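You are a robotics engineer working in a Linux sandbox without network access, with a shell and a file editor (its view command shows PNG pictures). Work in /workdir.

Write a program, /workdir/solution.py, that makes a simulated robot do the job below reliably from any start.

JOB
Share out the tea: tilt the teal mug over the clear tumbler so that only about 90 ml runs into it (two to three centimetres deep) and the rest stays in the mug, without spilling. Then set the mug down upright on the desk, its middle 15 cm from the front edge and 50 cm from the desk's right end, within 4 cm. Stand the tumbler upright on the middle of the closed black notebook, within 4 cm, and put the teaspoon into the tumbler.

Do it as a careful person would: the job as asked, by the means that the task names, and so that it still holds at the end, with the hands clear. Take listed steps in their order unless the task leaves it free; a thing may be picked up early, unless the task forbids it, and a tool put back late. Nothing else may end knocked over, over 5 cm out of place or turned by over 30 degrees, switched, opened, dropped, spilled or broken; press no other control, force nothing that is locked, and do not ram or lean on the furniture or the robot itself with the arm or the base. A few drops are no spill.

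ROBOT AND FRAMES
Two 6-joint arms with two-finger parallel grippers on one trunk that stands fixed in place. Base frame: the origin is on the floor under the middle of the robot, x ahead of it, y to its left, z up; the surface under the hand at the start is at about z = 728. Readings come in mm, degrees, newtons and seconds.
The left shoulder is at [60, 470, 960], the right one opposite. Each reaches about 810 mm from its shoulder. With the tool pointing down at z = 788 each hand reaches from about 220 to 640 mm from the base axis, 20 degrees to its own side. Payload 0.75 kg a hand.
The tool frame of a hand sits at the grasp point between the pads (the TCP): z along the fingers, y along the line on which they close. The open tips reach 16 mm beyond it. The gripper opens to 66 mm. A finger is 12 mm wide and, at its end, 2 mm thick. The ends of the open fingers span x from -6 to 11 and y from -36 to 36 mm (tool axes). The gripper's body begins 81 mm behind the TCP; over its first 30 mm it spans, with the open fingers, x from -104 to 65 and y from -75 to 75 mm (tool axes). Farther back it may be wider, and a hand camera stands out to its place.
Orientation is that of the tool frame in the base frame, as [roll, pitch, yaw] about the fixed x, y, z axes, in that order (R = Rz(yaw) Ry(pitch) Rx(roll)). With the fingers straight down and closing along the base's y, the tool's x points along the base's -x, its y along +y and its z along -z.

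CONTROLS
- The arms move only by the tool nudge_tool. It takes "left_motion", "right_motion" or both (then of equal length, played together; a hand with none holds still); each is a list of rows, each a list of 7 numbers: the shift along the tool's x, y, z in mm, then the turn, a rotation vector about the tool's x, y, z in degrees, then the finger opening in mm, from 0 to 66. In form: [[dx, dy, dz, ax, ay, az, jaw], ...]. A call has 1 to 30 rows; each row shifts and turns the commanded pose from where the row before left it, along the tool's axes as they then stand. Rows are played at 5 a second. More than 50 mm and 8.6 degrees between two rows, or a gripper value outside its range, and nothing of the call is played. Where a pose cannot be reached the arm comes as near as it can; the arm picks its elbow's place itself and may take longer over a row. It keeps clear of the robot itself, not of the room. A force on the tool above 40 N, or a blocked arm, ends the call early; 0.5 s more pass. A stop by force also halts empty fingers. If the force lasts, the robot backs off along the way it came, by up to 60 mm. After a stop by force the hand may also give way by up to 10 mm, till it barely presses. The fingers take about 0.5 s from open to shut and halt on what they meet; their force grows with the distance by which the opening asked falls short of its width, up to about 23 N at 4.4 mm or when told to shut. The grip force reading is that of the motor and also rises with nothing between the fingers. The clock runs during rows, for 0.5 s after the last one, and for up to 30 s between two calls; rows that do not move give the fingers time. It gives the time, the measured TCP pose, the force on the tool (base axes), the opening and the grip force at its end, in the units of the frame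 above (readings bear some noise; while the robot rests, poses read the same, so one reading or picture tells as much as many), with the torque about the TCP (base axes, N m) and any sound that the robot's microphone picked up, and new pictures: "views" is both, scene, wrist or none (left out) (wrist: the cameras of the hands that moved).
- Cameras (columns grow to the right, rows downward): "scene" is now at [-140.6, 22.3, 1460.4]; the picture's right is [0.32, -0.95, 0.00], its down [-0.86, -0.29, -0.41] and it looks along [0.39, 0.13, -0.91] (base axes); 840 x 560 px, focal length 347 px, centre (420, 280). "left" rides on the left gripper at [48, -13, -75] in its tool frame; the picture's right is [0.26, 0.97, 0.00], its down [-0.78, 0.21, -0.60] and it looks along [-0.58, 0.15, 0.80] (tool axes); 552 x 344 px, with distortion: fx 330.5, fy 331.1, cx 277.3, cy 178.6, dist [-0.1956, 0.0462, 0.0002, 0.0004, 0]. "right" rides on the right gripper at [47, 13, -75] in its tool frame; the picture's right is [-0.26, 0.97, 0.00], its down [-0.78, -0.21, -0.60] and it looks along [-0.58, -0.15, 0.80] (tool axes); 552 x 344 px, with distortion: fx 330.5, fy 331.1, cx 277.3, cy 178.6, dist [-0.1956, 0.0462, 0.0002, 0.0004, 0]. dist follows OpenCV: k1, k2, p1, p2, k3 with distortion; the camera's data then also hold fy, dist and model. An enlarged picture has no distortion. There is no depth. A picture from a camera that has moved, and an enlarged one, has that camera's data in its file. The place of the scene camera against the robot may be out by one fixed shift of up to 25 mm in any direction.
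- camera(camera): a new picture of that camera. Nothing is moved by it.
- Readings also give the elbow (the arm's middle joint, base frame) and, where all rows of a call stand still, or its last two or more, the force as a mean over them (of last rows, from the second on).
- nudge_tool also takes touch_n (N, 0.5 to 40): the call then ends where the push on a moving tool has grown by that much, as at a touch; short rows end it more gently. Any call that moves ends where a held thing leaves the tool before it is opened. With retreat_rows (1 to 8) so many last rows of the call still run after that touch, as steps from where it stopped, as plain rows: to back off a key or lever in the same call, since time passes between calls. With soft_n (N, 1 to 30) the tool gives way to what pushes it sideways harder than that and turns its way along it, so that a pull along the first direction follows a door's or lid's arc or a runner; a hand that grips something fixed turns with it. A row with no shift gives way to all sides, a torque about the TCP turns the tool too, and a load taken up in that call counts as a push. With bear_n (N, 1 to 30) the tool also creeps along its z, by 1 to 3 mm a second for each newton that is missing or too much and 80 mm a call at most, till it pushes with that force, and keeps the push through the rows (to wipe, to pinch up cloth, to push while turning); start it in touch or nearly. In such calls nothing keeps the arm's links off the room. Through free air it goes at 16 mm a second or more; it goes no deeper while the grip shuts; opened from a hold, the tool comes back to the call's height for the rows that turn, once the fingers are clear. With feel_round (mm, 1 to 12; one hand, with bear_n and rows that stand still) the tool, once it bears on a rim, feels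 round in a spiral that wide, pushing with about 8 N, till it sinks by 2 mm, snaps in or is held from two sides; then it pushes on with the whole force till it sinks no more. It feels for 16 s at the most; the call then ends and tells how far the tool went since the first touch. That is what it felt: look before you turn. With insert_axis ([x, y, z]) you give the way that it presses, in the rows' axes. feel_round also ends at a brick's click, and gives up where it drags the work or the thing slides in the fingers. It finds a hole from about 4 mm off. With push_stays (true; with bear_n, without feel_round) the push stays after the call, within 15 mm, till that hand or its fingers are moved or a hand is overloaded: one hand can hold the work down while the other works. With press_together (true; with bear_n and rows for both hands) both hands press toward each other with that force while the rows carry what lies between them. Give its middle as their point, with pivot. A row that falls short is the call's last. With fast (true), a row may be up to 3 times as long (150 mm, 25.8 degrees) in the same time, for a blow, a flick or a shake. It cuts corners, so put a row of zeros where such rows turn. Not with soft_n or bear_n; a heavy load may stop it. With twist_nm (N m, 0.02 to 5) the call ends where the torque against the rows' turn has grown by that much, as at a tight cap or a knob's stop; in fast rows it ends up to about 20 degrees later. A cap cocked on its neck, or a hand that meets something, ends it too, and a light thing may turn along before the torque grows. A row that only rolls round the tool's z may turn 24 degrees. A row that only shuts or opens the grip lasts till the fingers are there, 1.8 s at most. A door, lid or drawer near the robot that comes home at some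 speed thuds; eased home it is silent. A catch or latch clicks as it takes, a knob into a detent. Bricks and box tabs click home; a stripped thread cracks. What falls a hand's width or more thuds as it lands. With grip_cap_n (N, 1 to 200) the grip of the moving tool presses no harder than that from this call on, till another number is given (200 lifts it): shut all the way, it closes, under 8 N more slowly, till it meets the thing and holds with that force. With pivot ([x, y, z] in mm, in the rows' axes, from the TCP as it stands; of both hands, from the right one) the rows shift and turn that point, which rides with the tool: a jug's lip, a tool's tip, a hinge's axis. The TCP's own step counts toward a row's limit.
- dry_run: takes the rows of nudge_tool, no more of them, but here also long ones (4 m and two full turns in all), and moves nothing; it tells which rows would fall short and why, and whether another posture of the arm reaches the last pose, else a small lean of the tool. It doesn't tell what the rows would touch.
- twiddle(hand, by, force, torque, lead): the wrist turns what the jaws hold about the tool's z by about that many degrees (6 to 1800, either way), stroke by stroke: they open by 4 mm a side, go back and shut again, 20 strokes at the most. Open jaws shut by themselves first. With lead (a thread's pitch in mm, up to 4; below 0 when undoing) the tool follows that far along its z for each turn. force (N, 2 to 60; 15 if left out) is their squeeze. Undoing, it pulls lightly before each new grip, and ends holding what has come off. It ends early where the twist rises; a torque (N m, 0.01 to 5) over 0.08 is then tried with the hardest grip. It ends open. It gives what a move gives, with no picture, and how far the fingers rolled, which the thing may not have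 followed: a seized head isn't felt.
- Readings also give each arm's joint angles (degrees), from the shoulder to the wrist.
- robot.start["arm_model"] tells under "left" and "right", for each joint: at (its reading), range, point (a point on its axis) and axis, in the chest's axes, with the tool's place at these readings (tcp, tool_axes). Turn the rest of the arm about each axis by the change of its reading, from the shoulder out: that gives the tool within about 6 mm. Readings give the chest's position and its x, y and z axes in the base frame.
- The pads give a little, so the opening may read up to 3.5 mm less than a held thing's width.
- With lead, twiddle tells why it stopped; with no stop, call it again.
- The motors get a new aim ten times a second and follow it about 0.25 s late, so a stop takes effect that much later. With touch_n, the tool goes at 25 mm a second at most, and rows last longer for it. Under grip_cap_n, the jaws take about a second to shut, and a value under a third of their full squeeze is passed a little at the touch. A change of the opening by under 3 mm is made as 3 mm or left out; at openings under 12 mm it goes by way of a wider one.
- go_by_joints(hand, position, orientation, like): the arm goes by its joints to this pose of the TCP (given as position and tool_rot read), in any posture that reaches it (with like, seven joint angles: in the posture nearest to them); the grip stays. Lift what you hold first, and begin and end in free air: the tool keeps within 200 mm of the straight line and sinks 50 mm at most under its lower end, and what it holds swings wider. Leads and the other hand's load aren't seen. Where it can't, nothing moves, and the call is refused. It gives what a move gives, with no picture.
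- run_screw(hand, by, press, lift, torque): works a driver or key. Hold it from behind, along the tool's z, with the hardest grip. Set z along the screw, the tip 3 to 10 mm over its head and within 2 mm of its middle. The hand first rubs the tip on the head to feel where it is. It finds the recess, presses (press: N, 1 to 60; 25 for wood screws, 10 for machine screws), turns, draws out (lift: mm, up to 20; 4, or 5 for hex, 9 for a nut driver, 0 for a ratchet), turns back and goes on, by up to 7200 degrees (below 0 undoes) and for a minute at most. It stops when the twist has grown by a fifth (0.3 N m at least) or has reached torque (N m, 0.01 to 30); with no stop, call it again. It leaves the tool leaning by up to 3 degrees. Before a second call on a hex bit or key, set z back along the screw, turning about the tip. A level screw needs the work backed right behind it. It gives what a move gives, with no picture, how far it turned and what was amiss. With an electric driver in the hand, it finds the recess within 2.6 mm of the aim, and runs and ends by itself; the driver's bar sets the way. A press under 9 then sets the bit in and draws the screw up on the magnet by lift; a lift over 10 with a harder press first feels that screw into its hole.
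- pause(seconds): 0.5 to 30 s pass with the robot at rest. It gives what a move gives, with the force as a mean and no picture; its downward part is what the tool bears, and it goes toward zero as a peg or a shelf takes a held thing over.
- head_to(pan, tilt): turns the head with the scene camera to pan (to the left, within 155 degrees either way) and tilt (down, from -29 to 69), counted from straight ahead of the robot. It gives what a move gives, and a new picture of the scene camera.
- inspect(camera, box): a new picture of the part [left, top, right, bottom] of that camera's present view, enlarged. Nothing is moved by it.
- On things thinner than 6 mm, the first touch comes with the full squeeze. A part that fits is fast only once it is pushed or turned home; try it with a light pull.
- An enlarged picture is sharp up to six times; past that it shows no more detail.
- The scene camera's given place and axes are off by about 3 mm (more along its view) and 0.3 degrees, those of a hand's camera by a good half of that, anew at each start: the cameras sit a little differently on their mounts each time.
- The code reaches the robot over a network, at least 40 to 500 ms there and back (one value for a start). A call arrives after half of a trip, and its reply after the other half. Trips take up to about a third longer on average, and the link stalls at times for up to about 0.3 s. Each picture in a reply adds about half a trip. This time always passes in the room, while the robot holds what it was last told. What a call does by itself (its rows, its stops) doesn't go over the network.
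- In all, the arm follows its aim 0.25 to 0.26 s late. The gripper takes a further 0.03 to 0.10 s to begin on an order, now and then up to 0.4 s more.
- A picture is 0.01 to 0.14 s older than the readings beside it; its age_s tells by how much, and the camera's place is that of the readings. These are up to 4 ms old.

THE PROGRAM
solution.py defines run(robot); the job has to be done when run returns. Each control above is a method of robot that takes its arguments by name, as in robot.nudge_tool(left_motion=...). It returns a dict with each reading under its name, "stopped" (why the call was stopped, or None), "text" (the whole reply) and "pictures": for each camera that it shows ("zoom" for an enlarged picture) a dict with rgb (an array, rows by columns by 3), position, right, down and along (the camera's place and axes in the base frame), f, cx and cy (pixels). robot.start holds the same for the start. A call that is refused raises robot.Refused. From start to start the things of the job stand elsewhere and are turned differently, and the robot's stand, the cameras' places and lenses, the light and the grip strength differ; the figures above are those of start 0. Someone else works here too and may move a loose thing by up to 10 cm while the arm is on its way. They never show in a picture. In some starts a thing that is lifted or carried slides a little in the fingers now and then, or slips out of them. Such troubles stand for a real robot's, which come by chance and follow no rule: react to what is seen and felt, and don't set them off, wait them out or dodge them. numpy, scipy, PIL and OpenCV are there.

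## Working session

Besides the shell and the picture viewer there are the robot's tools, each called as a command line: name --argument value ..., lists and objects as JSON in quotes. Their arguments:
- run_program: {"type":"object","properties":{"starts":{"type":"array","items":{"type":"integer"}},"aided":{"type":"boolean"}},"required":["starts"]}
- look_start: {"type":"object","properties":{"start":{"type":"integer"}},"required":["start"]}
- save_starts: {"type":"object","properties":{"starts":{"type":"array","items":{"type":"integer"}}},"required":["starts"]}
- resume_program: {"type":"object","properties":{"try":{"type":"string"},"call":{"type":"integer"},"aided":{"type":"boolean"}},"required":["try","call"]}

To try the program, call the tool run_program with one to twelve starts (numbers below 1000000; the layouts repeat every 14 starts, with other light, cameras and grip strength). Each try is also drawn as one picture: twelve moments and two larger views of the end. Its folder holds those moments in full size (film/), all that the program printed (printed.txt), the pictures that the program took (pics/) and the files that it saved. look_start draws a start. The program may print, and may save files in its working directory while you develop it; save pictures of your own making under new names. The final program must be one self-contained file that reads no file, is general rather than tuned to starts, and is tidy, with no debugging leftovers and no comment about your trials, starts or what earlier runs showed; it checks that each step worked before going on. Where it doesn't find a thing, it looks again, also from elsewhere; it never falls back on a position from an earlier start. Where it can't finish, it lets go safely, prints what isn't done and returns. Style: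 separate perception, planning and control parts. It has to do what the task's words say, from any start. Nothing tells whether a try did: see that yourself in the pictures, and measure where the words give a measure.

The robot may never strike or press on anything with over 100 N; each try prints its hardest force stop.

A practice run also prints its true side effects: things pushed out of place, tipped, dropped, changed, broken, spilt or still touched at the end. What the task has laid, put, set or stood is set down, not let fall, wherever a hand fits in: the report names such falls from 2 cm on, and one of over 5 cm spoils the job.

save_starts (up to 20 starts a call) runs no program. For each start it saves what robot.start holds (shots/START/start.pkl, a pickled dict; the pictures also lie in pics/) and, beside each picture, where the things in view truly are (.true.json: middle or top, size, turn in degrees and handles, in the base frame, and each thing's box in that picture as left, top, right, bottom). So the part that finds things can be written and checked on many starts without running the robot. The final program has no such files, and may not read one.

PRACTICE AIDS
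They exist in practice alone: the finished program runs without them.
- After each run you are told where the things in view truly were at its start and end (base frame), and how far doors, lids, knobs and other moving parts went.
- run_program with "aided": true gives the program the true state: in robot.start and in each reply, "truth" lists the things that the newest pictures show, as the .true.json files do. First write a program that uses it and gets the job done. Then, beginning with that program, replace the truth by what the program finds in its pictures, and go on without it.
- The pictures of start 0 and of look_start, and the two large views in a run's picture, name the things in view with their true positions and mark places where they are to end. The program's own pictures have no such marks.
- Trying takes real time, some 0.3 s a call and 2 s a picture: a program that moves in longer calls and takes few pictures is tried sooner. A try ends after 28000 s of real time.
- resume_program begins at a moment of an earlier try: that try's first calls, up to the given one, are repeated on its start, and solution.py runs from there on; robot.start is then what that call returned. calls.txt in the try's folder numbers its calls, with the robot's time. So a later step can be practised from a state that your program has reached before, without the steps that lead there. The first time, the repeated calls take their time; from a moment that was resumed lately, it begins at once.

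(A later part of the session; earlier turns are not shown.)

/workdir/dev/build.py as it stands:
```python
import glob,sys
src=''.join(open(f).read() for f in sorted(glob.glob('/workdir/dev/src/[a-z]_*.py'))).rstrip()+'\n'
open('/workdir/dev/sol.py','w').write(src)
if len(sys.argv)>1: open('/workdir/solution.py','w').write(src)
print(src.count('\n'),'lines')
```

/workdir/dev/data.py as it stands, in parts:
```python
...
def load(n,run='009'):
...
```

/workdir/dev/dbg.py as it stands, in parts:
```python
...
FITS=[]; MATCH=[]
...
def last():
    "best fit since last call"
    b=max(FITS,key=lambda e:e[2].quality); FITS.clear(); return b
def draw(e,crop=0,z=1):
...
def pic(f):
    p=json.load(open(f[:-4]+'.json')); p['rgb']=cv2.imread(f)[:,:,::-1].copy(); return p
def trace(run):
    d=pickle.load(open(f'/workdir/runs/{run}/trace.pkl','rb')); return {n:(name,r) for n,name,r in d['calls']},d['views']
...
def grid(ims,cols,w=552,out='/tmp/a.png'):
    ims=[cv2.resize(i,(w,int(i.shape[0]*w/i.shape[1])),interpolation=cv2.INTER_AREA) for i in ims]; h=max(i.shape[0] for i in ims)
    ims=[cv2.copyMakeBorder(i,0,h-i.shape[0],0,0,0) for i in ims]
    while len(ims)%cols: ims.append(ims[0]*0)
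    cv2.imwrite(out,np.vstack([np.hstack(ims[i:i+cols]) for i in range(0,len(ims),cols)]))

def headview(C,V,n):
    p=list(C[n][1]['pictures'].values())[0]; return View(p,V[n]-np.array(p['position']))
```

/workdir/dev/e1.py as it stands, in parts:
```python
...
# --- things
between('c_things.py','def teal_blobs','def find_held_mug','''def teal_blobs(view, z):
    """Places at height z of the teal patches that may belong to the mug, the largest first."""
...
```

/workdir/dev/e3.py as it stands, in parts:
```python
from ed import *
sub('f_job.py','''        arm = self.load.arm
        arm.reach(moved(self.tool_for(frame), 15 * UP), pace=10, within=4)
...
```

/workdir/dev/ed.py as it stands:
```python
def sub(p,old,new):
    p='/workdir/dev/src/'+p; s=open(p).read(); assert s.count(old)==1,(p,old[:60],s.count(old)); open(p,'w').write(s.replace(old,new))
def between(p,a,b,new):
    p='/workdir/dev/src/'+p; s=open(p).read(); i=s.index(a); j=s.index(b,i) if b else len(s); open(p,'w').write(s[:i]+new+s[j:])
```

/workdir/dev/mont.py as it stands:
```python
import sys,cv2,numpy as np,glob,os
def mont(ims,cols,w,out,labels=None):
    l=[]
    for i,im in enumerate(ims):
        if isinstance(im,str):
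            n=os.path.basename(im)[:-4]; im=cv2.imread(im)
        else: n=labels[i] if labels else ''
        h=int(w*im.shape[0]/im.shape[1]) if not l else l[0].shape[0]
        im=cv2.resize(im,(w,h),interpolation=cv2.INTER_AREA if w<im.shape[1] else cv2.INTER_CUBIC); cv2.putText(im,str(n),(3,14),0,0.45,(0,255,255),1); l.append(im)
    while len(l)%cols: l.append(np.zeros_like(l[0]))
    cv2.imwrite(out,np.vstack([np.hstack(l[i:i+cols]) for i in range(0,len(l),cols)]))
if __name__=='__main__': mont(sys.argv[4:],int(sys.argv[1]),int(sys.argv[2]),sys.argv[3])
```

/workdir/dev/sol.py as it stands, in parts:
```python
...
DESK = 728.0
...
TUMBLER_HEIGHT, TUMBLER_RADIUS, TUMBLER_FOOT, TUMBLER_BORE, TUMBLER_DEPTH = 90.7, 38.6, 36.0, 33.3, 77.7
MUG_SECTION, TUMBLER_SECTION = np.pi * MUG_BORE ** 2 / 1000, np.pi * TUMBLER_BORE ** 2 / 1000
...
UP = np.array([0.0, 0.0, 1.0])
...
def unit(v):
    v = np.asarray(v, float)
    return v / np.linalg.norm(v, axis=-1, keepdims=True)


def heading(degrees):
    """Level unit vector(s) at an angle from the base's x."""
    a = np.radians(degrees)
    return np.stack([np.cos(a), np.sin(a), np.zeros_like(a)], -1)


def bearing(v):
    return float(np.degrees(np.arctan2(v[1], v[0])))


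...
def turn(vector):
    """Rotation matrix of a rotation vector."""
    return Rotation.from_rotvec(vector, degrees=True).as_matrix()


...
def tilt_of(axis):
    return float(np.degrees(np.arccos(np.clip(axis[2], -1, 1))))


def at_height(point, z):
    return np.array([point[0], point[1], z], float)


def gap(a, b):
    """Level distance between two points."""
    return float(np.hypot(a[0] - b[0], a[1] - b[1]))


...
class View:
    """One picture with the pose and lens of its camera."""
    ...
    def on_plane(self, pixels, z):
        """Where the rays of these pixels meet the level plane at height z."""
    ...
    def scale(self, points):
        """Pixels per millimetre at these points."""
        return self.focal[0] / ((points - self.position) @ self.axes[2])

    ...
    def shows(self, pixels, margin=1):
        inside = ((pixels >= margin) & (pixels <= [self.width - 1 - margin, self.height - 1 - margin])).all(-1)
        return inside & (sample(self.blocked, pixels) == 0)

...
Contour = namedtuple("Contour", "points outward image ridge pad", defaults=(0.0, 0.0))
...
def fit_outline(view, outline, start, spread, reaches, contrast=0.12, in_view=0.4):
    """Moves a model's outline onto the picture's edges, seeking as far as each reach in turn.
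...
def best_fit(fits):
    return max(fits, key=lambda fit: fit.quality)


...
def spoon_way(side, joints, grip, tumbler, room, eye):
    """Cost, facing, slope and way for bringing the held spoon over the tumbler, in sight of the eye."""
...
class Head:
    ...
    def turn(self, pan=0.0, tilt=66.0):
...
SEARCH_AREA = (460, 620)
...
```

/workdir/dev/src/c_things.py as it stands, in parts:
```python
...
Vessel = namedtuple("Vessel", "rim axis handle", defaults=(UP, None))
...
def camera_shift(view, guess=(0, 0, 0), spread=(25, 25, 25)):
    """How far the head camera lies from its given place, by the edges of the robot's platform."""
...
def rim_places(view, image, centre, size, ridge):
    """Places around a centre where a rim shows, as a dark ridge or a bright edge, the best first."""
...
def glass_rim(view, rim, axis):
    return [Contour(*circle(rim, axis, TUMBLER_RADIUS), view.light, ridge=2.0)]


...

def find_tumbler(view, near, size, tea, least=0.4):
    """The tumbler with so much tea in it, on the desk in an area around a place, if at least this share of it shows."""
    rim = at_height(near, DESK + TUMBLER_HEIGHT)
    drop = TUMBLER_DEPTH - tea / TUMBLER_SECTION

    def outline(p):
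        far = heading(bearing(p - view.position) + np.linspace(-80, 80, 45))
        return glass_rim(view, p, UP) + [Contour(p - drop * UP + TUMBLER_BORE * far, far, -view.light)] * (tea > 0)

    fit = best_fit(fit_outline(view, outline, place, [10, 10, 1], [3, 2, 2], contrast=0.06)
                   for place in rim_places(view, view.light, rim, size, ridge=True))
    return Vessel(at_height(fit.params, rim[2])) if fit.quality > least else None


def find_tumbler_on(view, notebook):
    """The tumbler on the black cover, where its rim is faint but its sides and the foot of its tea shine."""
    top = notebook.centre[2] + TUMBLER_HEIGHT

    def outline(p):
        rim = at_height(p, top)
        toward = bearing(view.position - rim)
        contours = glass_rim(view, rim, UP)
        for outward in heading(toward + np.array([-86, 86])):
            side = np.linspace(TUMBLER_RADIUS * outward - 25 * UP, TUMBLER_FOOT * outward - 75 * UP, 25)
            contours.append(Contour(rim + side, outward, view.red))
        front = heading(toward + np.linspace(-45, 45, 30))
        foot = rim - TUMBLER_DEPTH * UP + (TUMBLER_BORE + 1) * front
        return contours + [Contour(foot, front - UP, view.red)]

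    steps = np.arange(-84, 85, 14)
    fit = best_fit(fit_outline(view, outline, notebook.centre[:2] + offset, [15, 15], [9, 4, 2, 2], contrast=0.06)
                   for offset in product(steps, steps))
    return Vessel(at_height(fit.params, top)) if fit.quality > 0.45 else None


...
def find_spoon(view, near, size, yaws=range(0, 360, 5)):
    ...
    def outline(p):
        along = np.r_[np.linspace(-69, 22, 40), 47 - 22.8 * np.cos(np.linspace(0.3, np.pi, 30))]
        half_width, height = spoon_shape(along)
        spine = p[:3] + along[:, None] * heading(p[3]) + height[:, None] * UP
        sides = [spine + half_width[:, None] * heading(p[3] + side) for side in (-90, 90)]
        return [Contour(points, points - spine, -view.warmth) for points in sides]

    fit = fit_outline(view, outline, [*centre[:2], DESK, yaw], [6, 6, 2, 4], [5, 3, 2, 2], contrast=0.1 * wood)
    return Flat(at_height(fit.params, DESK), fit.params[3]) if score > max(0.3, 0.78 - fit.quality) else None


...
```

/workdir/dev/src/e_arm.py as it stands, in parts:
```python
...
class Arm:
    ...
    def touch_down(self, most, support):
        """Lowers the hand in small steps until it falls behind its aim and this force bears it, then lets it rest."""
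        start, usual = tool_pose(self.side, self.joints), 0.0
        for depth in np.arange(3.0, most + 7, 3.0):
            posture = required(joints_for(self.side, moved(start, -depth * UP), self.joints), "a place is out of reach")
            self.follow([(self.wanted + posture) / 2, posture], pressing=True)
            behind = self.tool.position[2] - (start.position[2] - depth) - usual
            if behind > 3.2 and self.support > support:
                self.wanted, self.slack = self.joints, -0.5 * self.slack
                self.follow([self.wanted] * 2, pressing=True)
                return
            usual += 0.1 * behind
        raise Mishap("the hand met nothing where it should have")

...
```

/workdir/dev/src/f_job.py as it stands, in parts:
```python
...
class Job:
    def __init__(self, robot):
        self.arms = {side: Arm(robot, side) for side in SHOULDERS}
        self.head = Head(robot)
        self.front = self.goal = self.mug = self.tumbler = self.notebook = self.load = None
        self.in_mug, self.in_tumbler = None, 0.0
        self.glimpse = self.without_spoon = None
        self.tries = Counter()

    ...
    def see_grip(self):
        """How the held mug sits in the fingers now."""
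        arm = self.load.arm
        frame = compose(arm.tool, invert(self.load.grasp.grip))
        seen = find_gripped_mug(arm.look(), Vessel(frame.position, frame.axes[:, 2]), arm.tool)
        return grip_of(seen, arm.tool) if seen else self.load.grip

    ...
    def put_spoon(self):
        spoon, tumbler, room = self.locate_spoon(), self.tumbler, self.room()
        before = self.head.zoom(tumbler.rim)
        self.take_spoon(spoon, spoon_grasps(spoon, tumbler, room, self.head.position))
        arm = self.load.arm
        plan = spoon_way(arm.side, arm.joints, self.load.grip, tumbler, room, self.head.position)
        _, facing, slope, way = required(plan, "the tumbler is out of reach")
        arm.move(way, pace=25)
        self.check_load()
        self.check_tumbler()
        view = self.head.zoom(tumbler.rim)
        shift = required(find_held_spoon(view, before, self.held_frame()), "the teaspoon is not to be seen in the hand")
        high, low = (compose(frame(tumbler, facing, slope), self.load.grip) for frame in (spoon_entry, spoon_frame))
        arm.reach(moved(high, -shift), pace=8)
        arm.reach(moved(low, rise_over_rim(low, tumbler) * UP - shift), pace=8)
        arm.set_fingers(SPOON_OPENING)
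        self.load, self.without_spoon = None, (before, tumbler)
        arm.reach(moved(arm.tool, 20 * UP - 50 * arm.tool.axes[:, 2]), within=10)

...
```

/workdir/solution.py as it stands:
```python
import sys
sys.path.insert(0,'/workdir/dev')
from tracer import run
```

View /tmp/a.png

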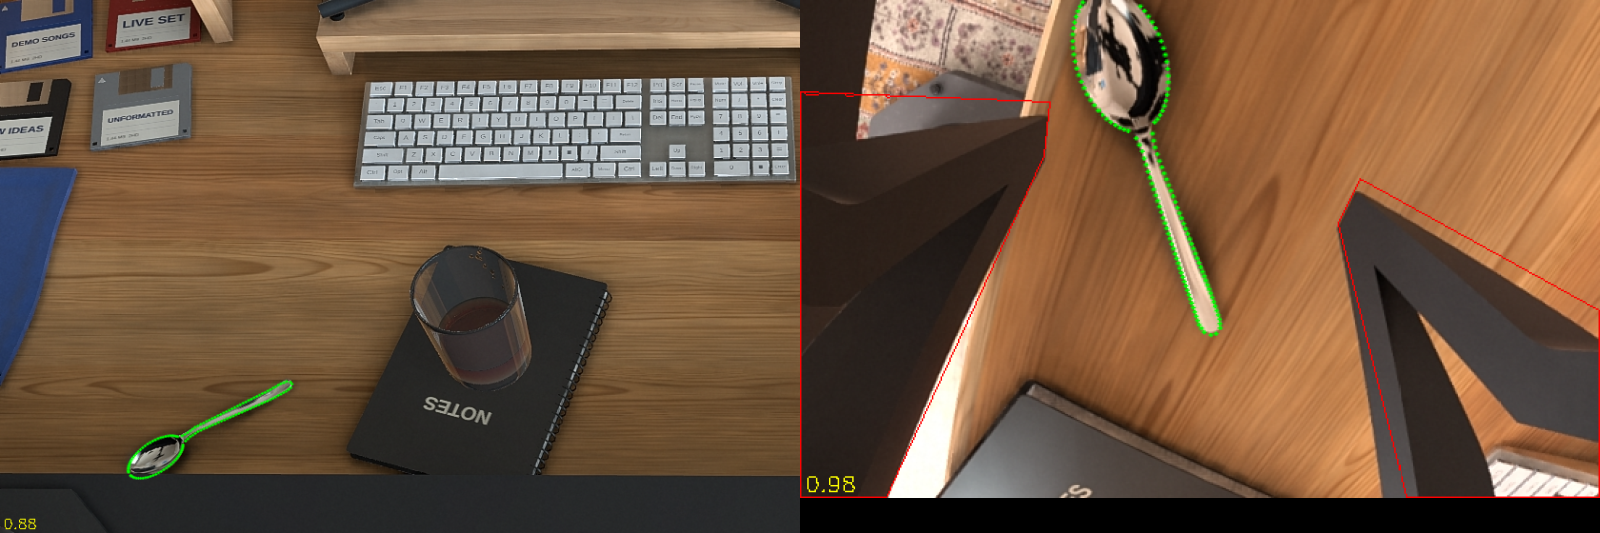

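```bash
cd /workdir/dev; python - <<'E'
from ed import *
sub('c_things.py','score > max(0.3, 0.78 - fit.quality)','score > max(0.3, 0.9 - fit.quality)')
between('c_things.py','def find_tumbler(view, near','def find_tumbler_on(','''def find_tumbler(view, near, size, tea, least=0.4):
    """The tumbler with so much tea in it, in an area around a place, if at least this share of it shows.

    It stands on the desk, or else leans with its foot on the edge of something flat.
    """
    top, drop = DESK + TUMBLER_HEIGHT, TUMBLER_DEPTH - tea / TUMBLER_SECTION

    def pose(p):
        axis = unit([p[2], p[3], 100])
        return at_height(p, DESK + TUMBLER_HEIGHT * axis[2] + TUMBLER_FOOT * np.hypot(*axis[:2])), axis

    def outline(p):
        rim, axis = pose(p)
        far = heading(bearing(rim - view.position) + np.linspace(-80, 80, 45))
        level = Contour(rim - drop * axis + TUMBLER_BORE * far, far, -view.light)
        return glass_rim(view, rim, axis) + [level] * (tea > 0)

    places = rim_places(view, view.light, at_height(near, top), size, ridge=True)
    for lean, reaches, enough in ((0.01, [3, 2, 2], least), (15, [12, 8, 4, 2, 2], 0.6)):
        fit = best_fit(fit_outline(view, outline, [*place[:2], 0, 0], [10, 10, lean, lean], reaches, contrast=0.06)
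                       for place in places)
        if fit.quality > enough:
            return Vessel(*pose(fit.params))
    return None


''')
E
cat ed.py; python build.py; cat > t51.py <<'E'
from dbg import *
R='/workdir/runs/030_start311/pics/'
sh=camera_shift(View(pic(R+'004_scene.png')))
ims=[]
for n in (136,160,162,163,188,216,217):
    v=View(pic(R+f'{n}_zoom.png'),sh); c=v.on_plane([v.width/2,v.height/2],DESK+65); big=v.width/v.scale(c)>600
    FITS.clear(); s=find_tumbler(v,c,SEARCH_AREA if big else (70,70),87); print(n,s and (s.rim,tilt_of(s.axis),bearing(s.axis)),[round(f[2].quality,2) for f in FITS]); ims.append(draw(last()))
grid(ims,4,460)
E
python t51.py
```

```text
def sub(p,old,new):
    p='/workdir/dev/src/'+p; s=open(p).read(); assert s.count(old)==1,(p,old[:60],s.count(old)); open(p,'w').write(s.replace(old,new))
def between(p,a,b,new):
    p='/workdir/dev/src/'+p; s=open(p).read(); i=s.index(a); j=s.index(b,i) if b else len(s); open(p,'w').write(s[:i]+new+s[j:])
1719 lines
136 (array([330.2, -11. , 818.7]), 0.0009750764130674758, 176.29934668605608) [np.float64(0.75), np.float64(0.28), np.float64(0.25)]
160 (array([314.5,  15.6, 824.7]), 14.150917840124787, -91.83674203673668) [np.float64(0.4), np.float64(0.29), np.float64(0.28), np.float64(0.8), np.float64(0.81), np.float64(0.8)]
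162 (array([318.7,  20.6, 818.7]), 0.00012723519132499083, -50.988148332501176) [np.float64(0.42), np.float64(0.32), np.float64(0.27)]
163 (array([314.4,  15.7, 824.8]), 14.173586043316421, -91.69388384624654) [np.float64(0.37), np.float64(0.22), np.float64(0.17), np.float64(0.8), np.float64(0.79), np.float64(0.25)]
188 (array([314.4,  15.6, 824.8]), 14.157316215308374, -91.89171391964257) [np.float64(0.37), np.float64(0.21), np.float64(0.22), np.float64(0.81), np.float64(0.81), np.float64(0.24)]
216 (array([318.7,  20.7, 818.7]), 0.00014737181764510577, -75.77211569721095) [np.float64(0.46), np.float64(0.36), np.float64(0.28)]
217 (array([314.4,  15.6, 824.8]), 14.167753203694138, -91.82968314389699) [np.float64(0.39), np.float64(0.23), np.float64(0.16), np.float64(0.81), np.float64(0.81), np.float64(0.81)]
```

View /tmp/a.png

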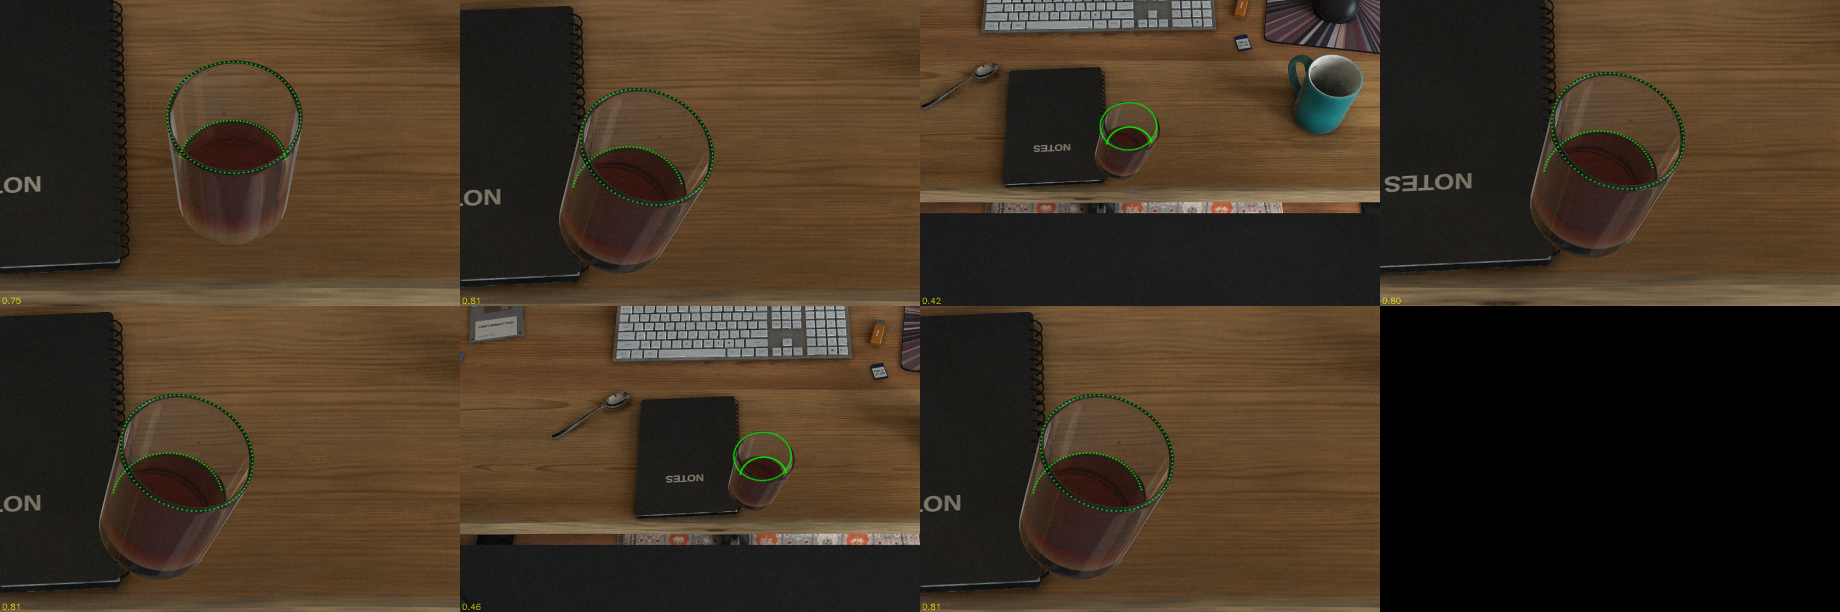

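```bash
cd /workdir/dev; python - <<'E'
from ed import *
sub('c_things.py','''    for lean, reaches, enough in ((0.01, [3, 2, 2], least), (15, [12, 8, 4, 2, 2], 0.6)):
        fit = best_fit(fit_outline(view, outline, [*place[:2], 0, 0], [10, 10, lean, lean], reaches, contrast=0.06)
                       for place in places)
        if fit.quality > enough:
            return Vessel(*pose(fit.params))
    return None
''','''    standing, leaning = (best_fit(fit_outline(view, outline, [*place[:2], 0, 0], [10, 10, lean, lean], reaches, 0.06)
                                  for place in places) for lean, reaches in ((0.01, [3, 2, 2]), (15, [12, 8, 4, 2, 2])))
    fit = leaning if leaning.quality > max(standing.quality + 0.25, 0.6) else standing
    return Vessel(*pose(fit.params)) if fit.quality > least else None
''')
sub('e_arm.py','''        for depth in np.arange(3.0, most + 7, 3.0):''','''        for depth in np.arange(2.0, most + 7, 2.0):''')
sub('e_arm.py','''            if behind > 3.2 and self.support > support:''','''            if behind > 1 and self.support > support + 1.5 * max(3.2 - behind, 0):''')
sub('e_arm.py','''usual += 0.1 * behind''','''usual += 0.07 * behind''')
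sub('f_job.py','''        arm = self.load.arm
        plan = spoon_way(''','''        arm, self.without_spoon = self.load.arm, (before, tumbler)
        plan = spoon_way(''')
sub('f_job.py','''        self.load, self.without_spoon = None, (before, tumbler)
''','''        self.load = None
''')
E
python build.py; python t51.py; cat tracer.py | head -80; grep -h "find_tumbler:" ../runs/027_start108/log.txt
```

```text
1717 lines
136 (array([330.2, -11. , 818.7]), 0.0009750764130674758, 176.29934668605608) [np.float64(0.75), np.float64(0.28), np.float64(0.25), np.float64(0.93), np.float64(0.93), np.float64(0.93)]
160 (array([314.5,  15.6, 824.7]), 14.150917840124787, -91.83674203673668) [np.float64(0.4), np.float64(0.29), np.float64(0.28), np.float64(0.8), np.float64(0.81), np.float64(0.8)]
162 (array([314.4,  15.5, 824.7]), 14.034035262695554, -91.57757886524574) [np.float64(0.42), np.float64(0.32), np.float64(0.27), np.float64(0.83), np.float64(0.34), np.float64(0.33)]
163 (array([314.4,  15.7, 824.8]), 14.173586043316421, -91.69388384624654) [np.float64(0.37), np.float64(0.22), np.float64(0.17), np.float64(0.8), np.float64(0.79), np.float64(0.25)]
188 (array([314.4,  15.6, 824.8]), 14.157316215308374, -91.89171391964257) [np.float64(0.37), np.float64(0.21), np.float64(0.22), np.float64(0.81), np.float64(0.81), np.float64(0.24)]
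216 (array([314.5,  15.5, 824.7]), 13.984937301315476, -91.61017270875672) [np.float64(0.46), np.float64(0.36), np.float64(0.28), np.float64(0.81), np.float64(0.38), np.float64(0.38)]
217 (array([314.4,  15.6, 824.8]), 14.167753203694138, -91.82968314389699) [np.float64(0.39), np.float64(0.23), np.float64(0.16), np.float64(0.81), np.float64(0.81), np.float64(0.81)]
"""dev wrapper: logs perception results and arm moves to log.txt"""
import sol,numpy as np,traceback,time,pickle,os
np.set_printoptions(precision=1,suppress=True,linewidth=220)
F=None; ST={'call':0,'truth':{},'depth':0}
def log(*a): print(*a,file=F,flush=True)
def fmt(x):
    if isinstance(x,tuple) and hasattr(x,'_fields'):
        if isinstance(x,sol.Vessel): return f"rim{x.rim} tilt {sol.tilt_of(x.axis):.1f}@{sol.bearing(x.axis):.0f} h{x.handle if x.handle is None else round(x.handle)}"
        if isinstance(x,sol.Flat): return f"{x.centre} yaw {x.yaw:.0f}"
        if isinstance(x,sol.Edge): return f"{x.point} out {x.outward:.1f}"
        if isinstance(x,sol.Grasp): return f"{x.side} face {sol.bearing(x.frame.axes[:,0]):.0f} lean {np.degrees(np.arcsin(sol.compose(x.frame,x.grip).axes[2,0])):.0f}"
    if isinstance(x,float): return f"{x:.1f}"
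    return str(x)
Q=[];M=[]
def install():
    fo=sol.fit_outline; bm=sol.best_match
    def f1(*a,**k): r=fo(*a,**k); Q.append(r.quality); return r
    def f2(*a): r=bm(*a); M.append(r[0]); return r
    sol.fit_outline=f1; sol.best_match=f2
    def wrapf(name):
        f=getattr(sol,name)
        def g(*a,**k):
            Q.clear(); M.clear(); r=f(*a,**k)
            log(f"  [{ST['call']}] {name}: {fmt(r)} q={max(Q) if Q else 0:.2f}"+(f" m={M[-1]:.2f}" if M else '')+(f" pic={getattr(a[0],'tag','')}" if isinstance(a[0],sol.View) else '')); return r
        setattr(sol,name,g)
    for n in 'camera_shift find_mug find_held_mug tea_in_mug tea_in_tumbler find_tumbler find_tumbler_on find_rim find_gripped_mug find_held_spoon spoon_shows_in find_notebook find_spoon find_edge'.split():
        if hasattr(sol,n): wrapf(n)
    ch=sol.Job.choose
    def choose(s,t,g):
        r=ch(s,t,g); log('  choose',t,len(g),fmt(r)); return r
    sol.Job.choose=choose
    vi=sol.View.__init__
    def vinit(s,p,*a): vi(s,p,*a); s.tag=ST['call']; ST['views'].append((ST['call'],s.position.copy()))
    sol.View.__init__=vinit
    fl=sol.Arm.follow
    def follow(s,P,*a,**k):
        try: fl(s,P,*a,**k)
        finally:
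            w=sol.tool_pose(s.side,P[-1]); log(f"  [{ST['call']}] {s.side[0]} n={len(P)} at {s.tool.position} err {s.tool.position-w.position} w={s.width} f={s.support} t={ST['clock']:.0f}")
    sol.Arm.follow=follow
    for n,f in list(vars(sol.Job).items()):
        if callable(f) and n in 'share_tea pour stand_mug move_mug move_tumbler put_spoon take_spoon take_vessel check_load stand put_back recover sight_mug locate_goal'.split():
            def mk(n,f):
                def g(s,*a,**k):
                    if n not in('check_load','sight_mug'): log(f"{n} [{ST['call']}]",TR())
                    try: r=f(s,*a,**k)
                    except sol.Mishap as e: log('MISHAP in',n,e); raise
                    if n=='check_load' and s.load: log('  grip',s.load.grip.position,s.load.grip.axes[:,2]*57.3,'drift',s.load.drift)
                    if n=='sight_mug': log('  sighted grip',s.load.grip.position,s.load.grip.axes[:,2]*57.3,'drift',s.load.drift)
                    if n=='locate_goal': log('  goal',s.goal)
                    return r
                return g
            setattr(sol.Job,n,mk(n,f))
def TR():
    return ' '.join(f"{k[:3]}{t['centre']}/{t.get('yaw')}/{t.get('tilt')}" for k,t in ST['truth'].items())
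class Spy:
    def __init__(s,robot): s.r=robot; s.start=robot.start; s.Refused=robot.Refused
    def __getattr__(s,n):
        f=getattr(s.r,n)
        def g(**k):
            r=f(**k); ST['call']+=1; ST['clock']=r.get('clock',0)
            for t in r.get('truth') or []:
                if t['name'] in('mug','tumbler','notebook','teaspoon'): ST['truth'][t['name']]=t
            ST['all'].append((ST['call'],n,{a:b for a,b in r.items()}))
            if r.get('stopped'): log('STOPPED',r['stopped'],'|',r['clock'])
            return r
        return g
def run(robot):
    global F
    F=open('log.txt','w'); ST['views']=[]; ST['all']=[]; ST['clock']=0; install()
    if robot.start.get('clock',0)>100:
        sv=sol.Job.survey
        def survey(s):
            sv(s); s.in_tumbler=90.; s.in_mug=45.; s.locate_notebook(); s.locate_tumbler()
        sol.Job.survey=survey
    try: sol.run(Spy(robot))
    except Exception: log(traceback.format_exc()); print(traceback.format_exc()[-300:])
    finally: pickle.dump(dict(calls=ST['all'],views=dict(ST['views'])),open('trace.pkl','wb'))
  [17] find_tumbler: rim[323.7 -70.  818.7] tilt 0.0@0 hNone q=0.93 pic=17
  [18] find_tumbler: rim[323.5 -69.9 818.7] tilt 0.0@0 hNone q=0.84 pic=18
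  [32] find_tumbler: rim[323.3 -69.7 818.7] tilt 0.0@0 hNone q=0.69 pic=32
  [38] find_tumbler: rim[324.1 -70.3 818.7] tilt 0.0@0 hNone q=0.50 pic=38
  [63] find_tumbler: rim[323.5 -70.4 818.7] tilt 0.0@0 hNone q=0.69 pic=63
```

```bash
cd /workdir/dev; cat > t52.py <<'E'
from dbg import *
import re
rows=[]
for f in sorted(glob.glob('/workdir/runs/02[7-9]*/log.txt')+glob.glob('/workdir/runs/031*/log.txt')):
    run=f.split('/')[3]; C,V=trace(run); tea=0
    for l in open(f):
        m=re.match(r'  \[(\d+)\] tea_in_tumbler: ([\d.]+)',l)
        if m: tea=float(m[2])
        m=re.match(r'  \[(\d+)\] find_tumbler: rim\[(.*?)\].* q=([\d.]+)',l)
        if not m: continue
        n=int(m[1]); old=np.array(m[2].split(),float)
        if 'zoom' not in C[n][1]['pictures']: continue
        v=headview(C,V,n); FITS.clear(); s=find_tumbler(v,old,(70,70),tea,0.3)
        q=[f[2].quality for f in FITS]; lean=max(FITS[3:],key=lambda e:e[2].quality)[2].params
        rows.append((run,n,tea,float(m[3]),max(q[:3]),max(q[3:]),np.hypot(*lean[2:])*.573,s and gap(s.rim,old),s and tilt_of(s.axis)))
print(len(rows))
for r in sorted(rows,key=lambda r:r[4]-r[5])[:8]+sorted(rows,key=lambda r:r[4]-r[3])[:8]+sorted(rows,key=lambda r:r[4])[:5]: print(r[:2],np.round(np.array(r[2:],float),2).tolist())
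print(max(r[7] or 99 for r in rows))
E
python t52.py
```

```text
134
('027_start109', 71) [80.0, 0.66, 0.67, 0.86, 1.37, 0.58, 0.0]
('028_start135', 112) [89.0, 0.64, 0.62, 0.79, 1.26, 1.04, 0.0]
('027_start108', 32) [0.0, 0.69, 0.56, 0.68, 1.61, 1.82, 0.0]
('027_start108', 38) [0.0, 0.5, 0.48, 0.59, 1.96, 0.74, 0.0]
('027_start119', 67) [87.5, 0.78, 0.78, 0.87, 0.7, 0.12, 0.0]
('028_start191', 108) [83.8, 0.54, 0.53, 0.62, 1.08, 0.56, 0.0]
('029_start191', 108) [86.0, 0.75, 0.75, 0.84, 1.08, 0.62, 0.0]
('027_start121', 110) [86.4, 0.67, 0.64, 0.73, 1.15, 1.05, 0.0]
('027_start108', 32) [0.0, 0.69, 0.56, 0.68, 1.61, 1.82, 0.0]
('029_start205', 66) [88.9, 0.83, 0.76, 0.79, 0.64, 1.19, 0.0]
('031_start310', 34) [0.0, 0.72, 0.66, 0.68, 0.74, 0.84, 0.0]
('027_start118', 67) [88.1, 0.93, 0.87, 0.9, 0.33, 1.14, 0.0]
('027_start108', 18) [0.0, 0.84, 0.79, 0.87, 1.56, 1.53, 0.0]
('028_start135', 72) [89.0, 0.84, 0.79, 0.84, 1.0, 1.03, 0.0]
('029_start135', 106) [92.0, 0.76, 0.72, 0.79, 0.7, 1.02, 0.0]
('031_start310', 68) [86.6, 0.88, 0.84, 0.85, 0.42, 1.14, 0.0]
('027_start108', 38) [0.0, 0.5, 0.48, 0.59, 1.96, 0.74, 0.0]
('031_start310', 42) [0.0, 0.51, 0.51, 0.52, 1.02, 0.72, 0.0]
('028_start191', 108) [83.8, 0.54, 0.53, 0.62, 1.08, 0.56, 0.0]
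('027_start108', 32) [0.0, 0.69, 0.56, 0.68, 1.61, 1.82, 0.0]
('027_start110', 43) [0.0, 0.56, 0.56, 0.57, 1.22, 0.26, 0.0]
1.8219076084179615
```

```bash
cd /workdir/dev; python - <<'E'
from ed import *
between('c_things.py','def find_tumbler(view, near','def find_tumbler_on(','''def find_tumbler(view, near, size, tea, least=0.4):
    """The tumbler with so much tea in it, in an area around a place, if at least this share of it shows.

    It stands on the desk, or else leans with its foot on the edge of something flat.
    """
    drop = TUMBLER_DEPTH - tea / TUMBLER_SECTION
    places = rim_places(view, view.light, at_height(near, DESK + TUMBLER_HEIGHT), size, ridge=True)

    def pose(p):
        axis = turn([p[3], p[4], 0]) @ UP
        return at_height(p, DESK + TUMBLER_HEIGHT * axis[2] + TUMBLER_FOOT * np.hypot(*axis[:2])), axis

    def outline(p):
        rim, axis = pose(p)
        rim, far = rim + p[2] * UP, heading(bearing(rim - view.position) + np.linspace(-80, 80, 45))
        level = Contour(rim - drop * axis + TUMBLER_BORE * far, far, -view.light)
        return glass_rim(view, rim, axis) + [level] * (tea > 0)

    def fit_with(lean, reaches):
        return best_fit(fit_outline(view, outline, [*place[:2], 0, 0, 0], [10, 10, 1, lean, lean], reaches, 0.06)
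                        for place in places)

    standing, leaning = fit_with(0.01, [3, 2, 2]), fit_with(9, [12, 8, 4, 2, 2])
    fit = leaning if leaning.quality > max(standing.quality + 0.25, 0.6) else standing
    return Vessel(*pose(fit.params)) if fit.quality > least else None


''')
E
python build.py; python t51.py; sed -i 's/lean\[2:\])\*.573/lean[3:])/' t52.py; python t52.py
```

```text
1720 lines
136 (array([330.1, -11. , 818.7]), 0.0029806292047097694, 176.83717714111202) [np.float64(0.75), np.float64(0.29), np.float64(0.25), np.float64(0.92), np.float64(0.92), np.float64(0.93)]
160 (array([316. ,  15.7, 824.7]), 13.961132747072504, -92.31833765089252) [np.float64(0.39), np.float64(0.3), np.float64(0.3), np.float64(0.82), np.float64(0.82), np.float64(0.82)]
162 (array([316.1,  15.6, 824.7]), 13.91611323288085, -91.96867482426825) [np.float64(0.43), np.float64(0.31), np.float64(0.28), np.float64(0.86), np.float64(0.36), np.float64(0.4)]
163 (array([316. ,  15.8, 824.7]), 14.057817536774934, -92.16810453942544) [np.float64(0.37), np.float64(0.22), np.float64(0.17), np.float64(0.82), np.float64(0.82), np.float64(0.25)]
188 (array([315.9,  15.7, 824.7]), 14.067260679769255, -92.41735648924157) [np.float64(0.36), np.float64(0.21), np.float64(0.22), np.float64(0.83), np.float64(0.83), np.float64(0.27)]
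216 (array([316.1,  15.6, 824.7]), 13.92382088615301, -92.07615025769631) [np.float64(0.45), np.float64(0.36), np.float64(0.28), np.float64(0.82), np.float64(0.39), np.float64(0.34)]
217 (array([315.9,  15.7, 824.7]), 14.038592076843937, -92.34081791375944) [np.float64(0.39), np.float64(0.23), np.float64(0.16), np.float64(0.81), np.float64(0.81), np.float64(0.81)]
134
('027_start109', 71) [80.0, 0.66, 0.66, 0.94, 1.49, 0.68, 1.49]
('028_start135', 112) [89.0, 0.64, 0.65, 0.8, 1.2, 0.03, 0.0]
('027_start119', 67) [87.5, 0.78, 0.78, 0.89, 0.79, 0.03, 0.0]
('027_start108', 38) [0.0, 0.5, 0.5, 0.59, 1.95, 0.01, 0.0]
('029_start191', 108) [86.0, 0.75, 0.75, 0.84, 1.06, 0.01, 0.0]
('028_start191', 108) [83.8, 0.54, 0.54, 0.62, 1.11, 0.04, 0.0]
('028_start149', 197) [88.8, 0.79, 0.78, 0.84, 1.13, 0.03, 0.0]
('028_start205', 106) [89.2, 0.67, 0.67, 0.73, 1.02, 0.05, 0.0]
('031_start310', 34) [0.0, 0.72, 0.66, 0.68, 0.75, 0.4, 0.0]
('029_start205', 66) [88.9, 0.83, 0.79, 0.79, 0.6, 0.02, 0.0]
('027_start109', 43) [0.0, 0.68, 0.66, 0.69, 1.27, 0.19, 0.0]
('027_start121', 44) [0.0, 0.66, 0.64, 0.6, 1.21, 0.09, 0.0]
('028_start149', 197) [88.8, 0.79, 0.78, 0.84, 1.13, 0.03, 0.0]
('029_start135', 65) [92.0, 0.78, 0.77, 0.75, 0.37, 0.05, 0.0]
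('028_start177', 67) [80.1, 0.83, 0.82, 0.79, 0.76, 0.04, 0.0]
('027_start112', 18) [0.0, 0.94, 0.93, 0.96, 0.69, 0.02, 0.0]
('027_start108', 38) [0.0, 0.5, 0.5, 0.59, 1.95, 0.01, 0.0]
('031_start310', 42) [0.0, 0.51, 0.51, 0.52, 1.01, 0.02, 0.0]
('028_start191', 108) [83.8, 0.54, 0.54, 0.62, 1.11, 0.04, 0.0]
('027_start110', 43) [0.0, 0.56, 0.56, 0.57, 1.21, 0.03, 0.0]
('027_start119', 40) [0.0, 0.57, 0.57, 0.58, 1.55, 0.04, 0.0]
0.6845548959034653
```

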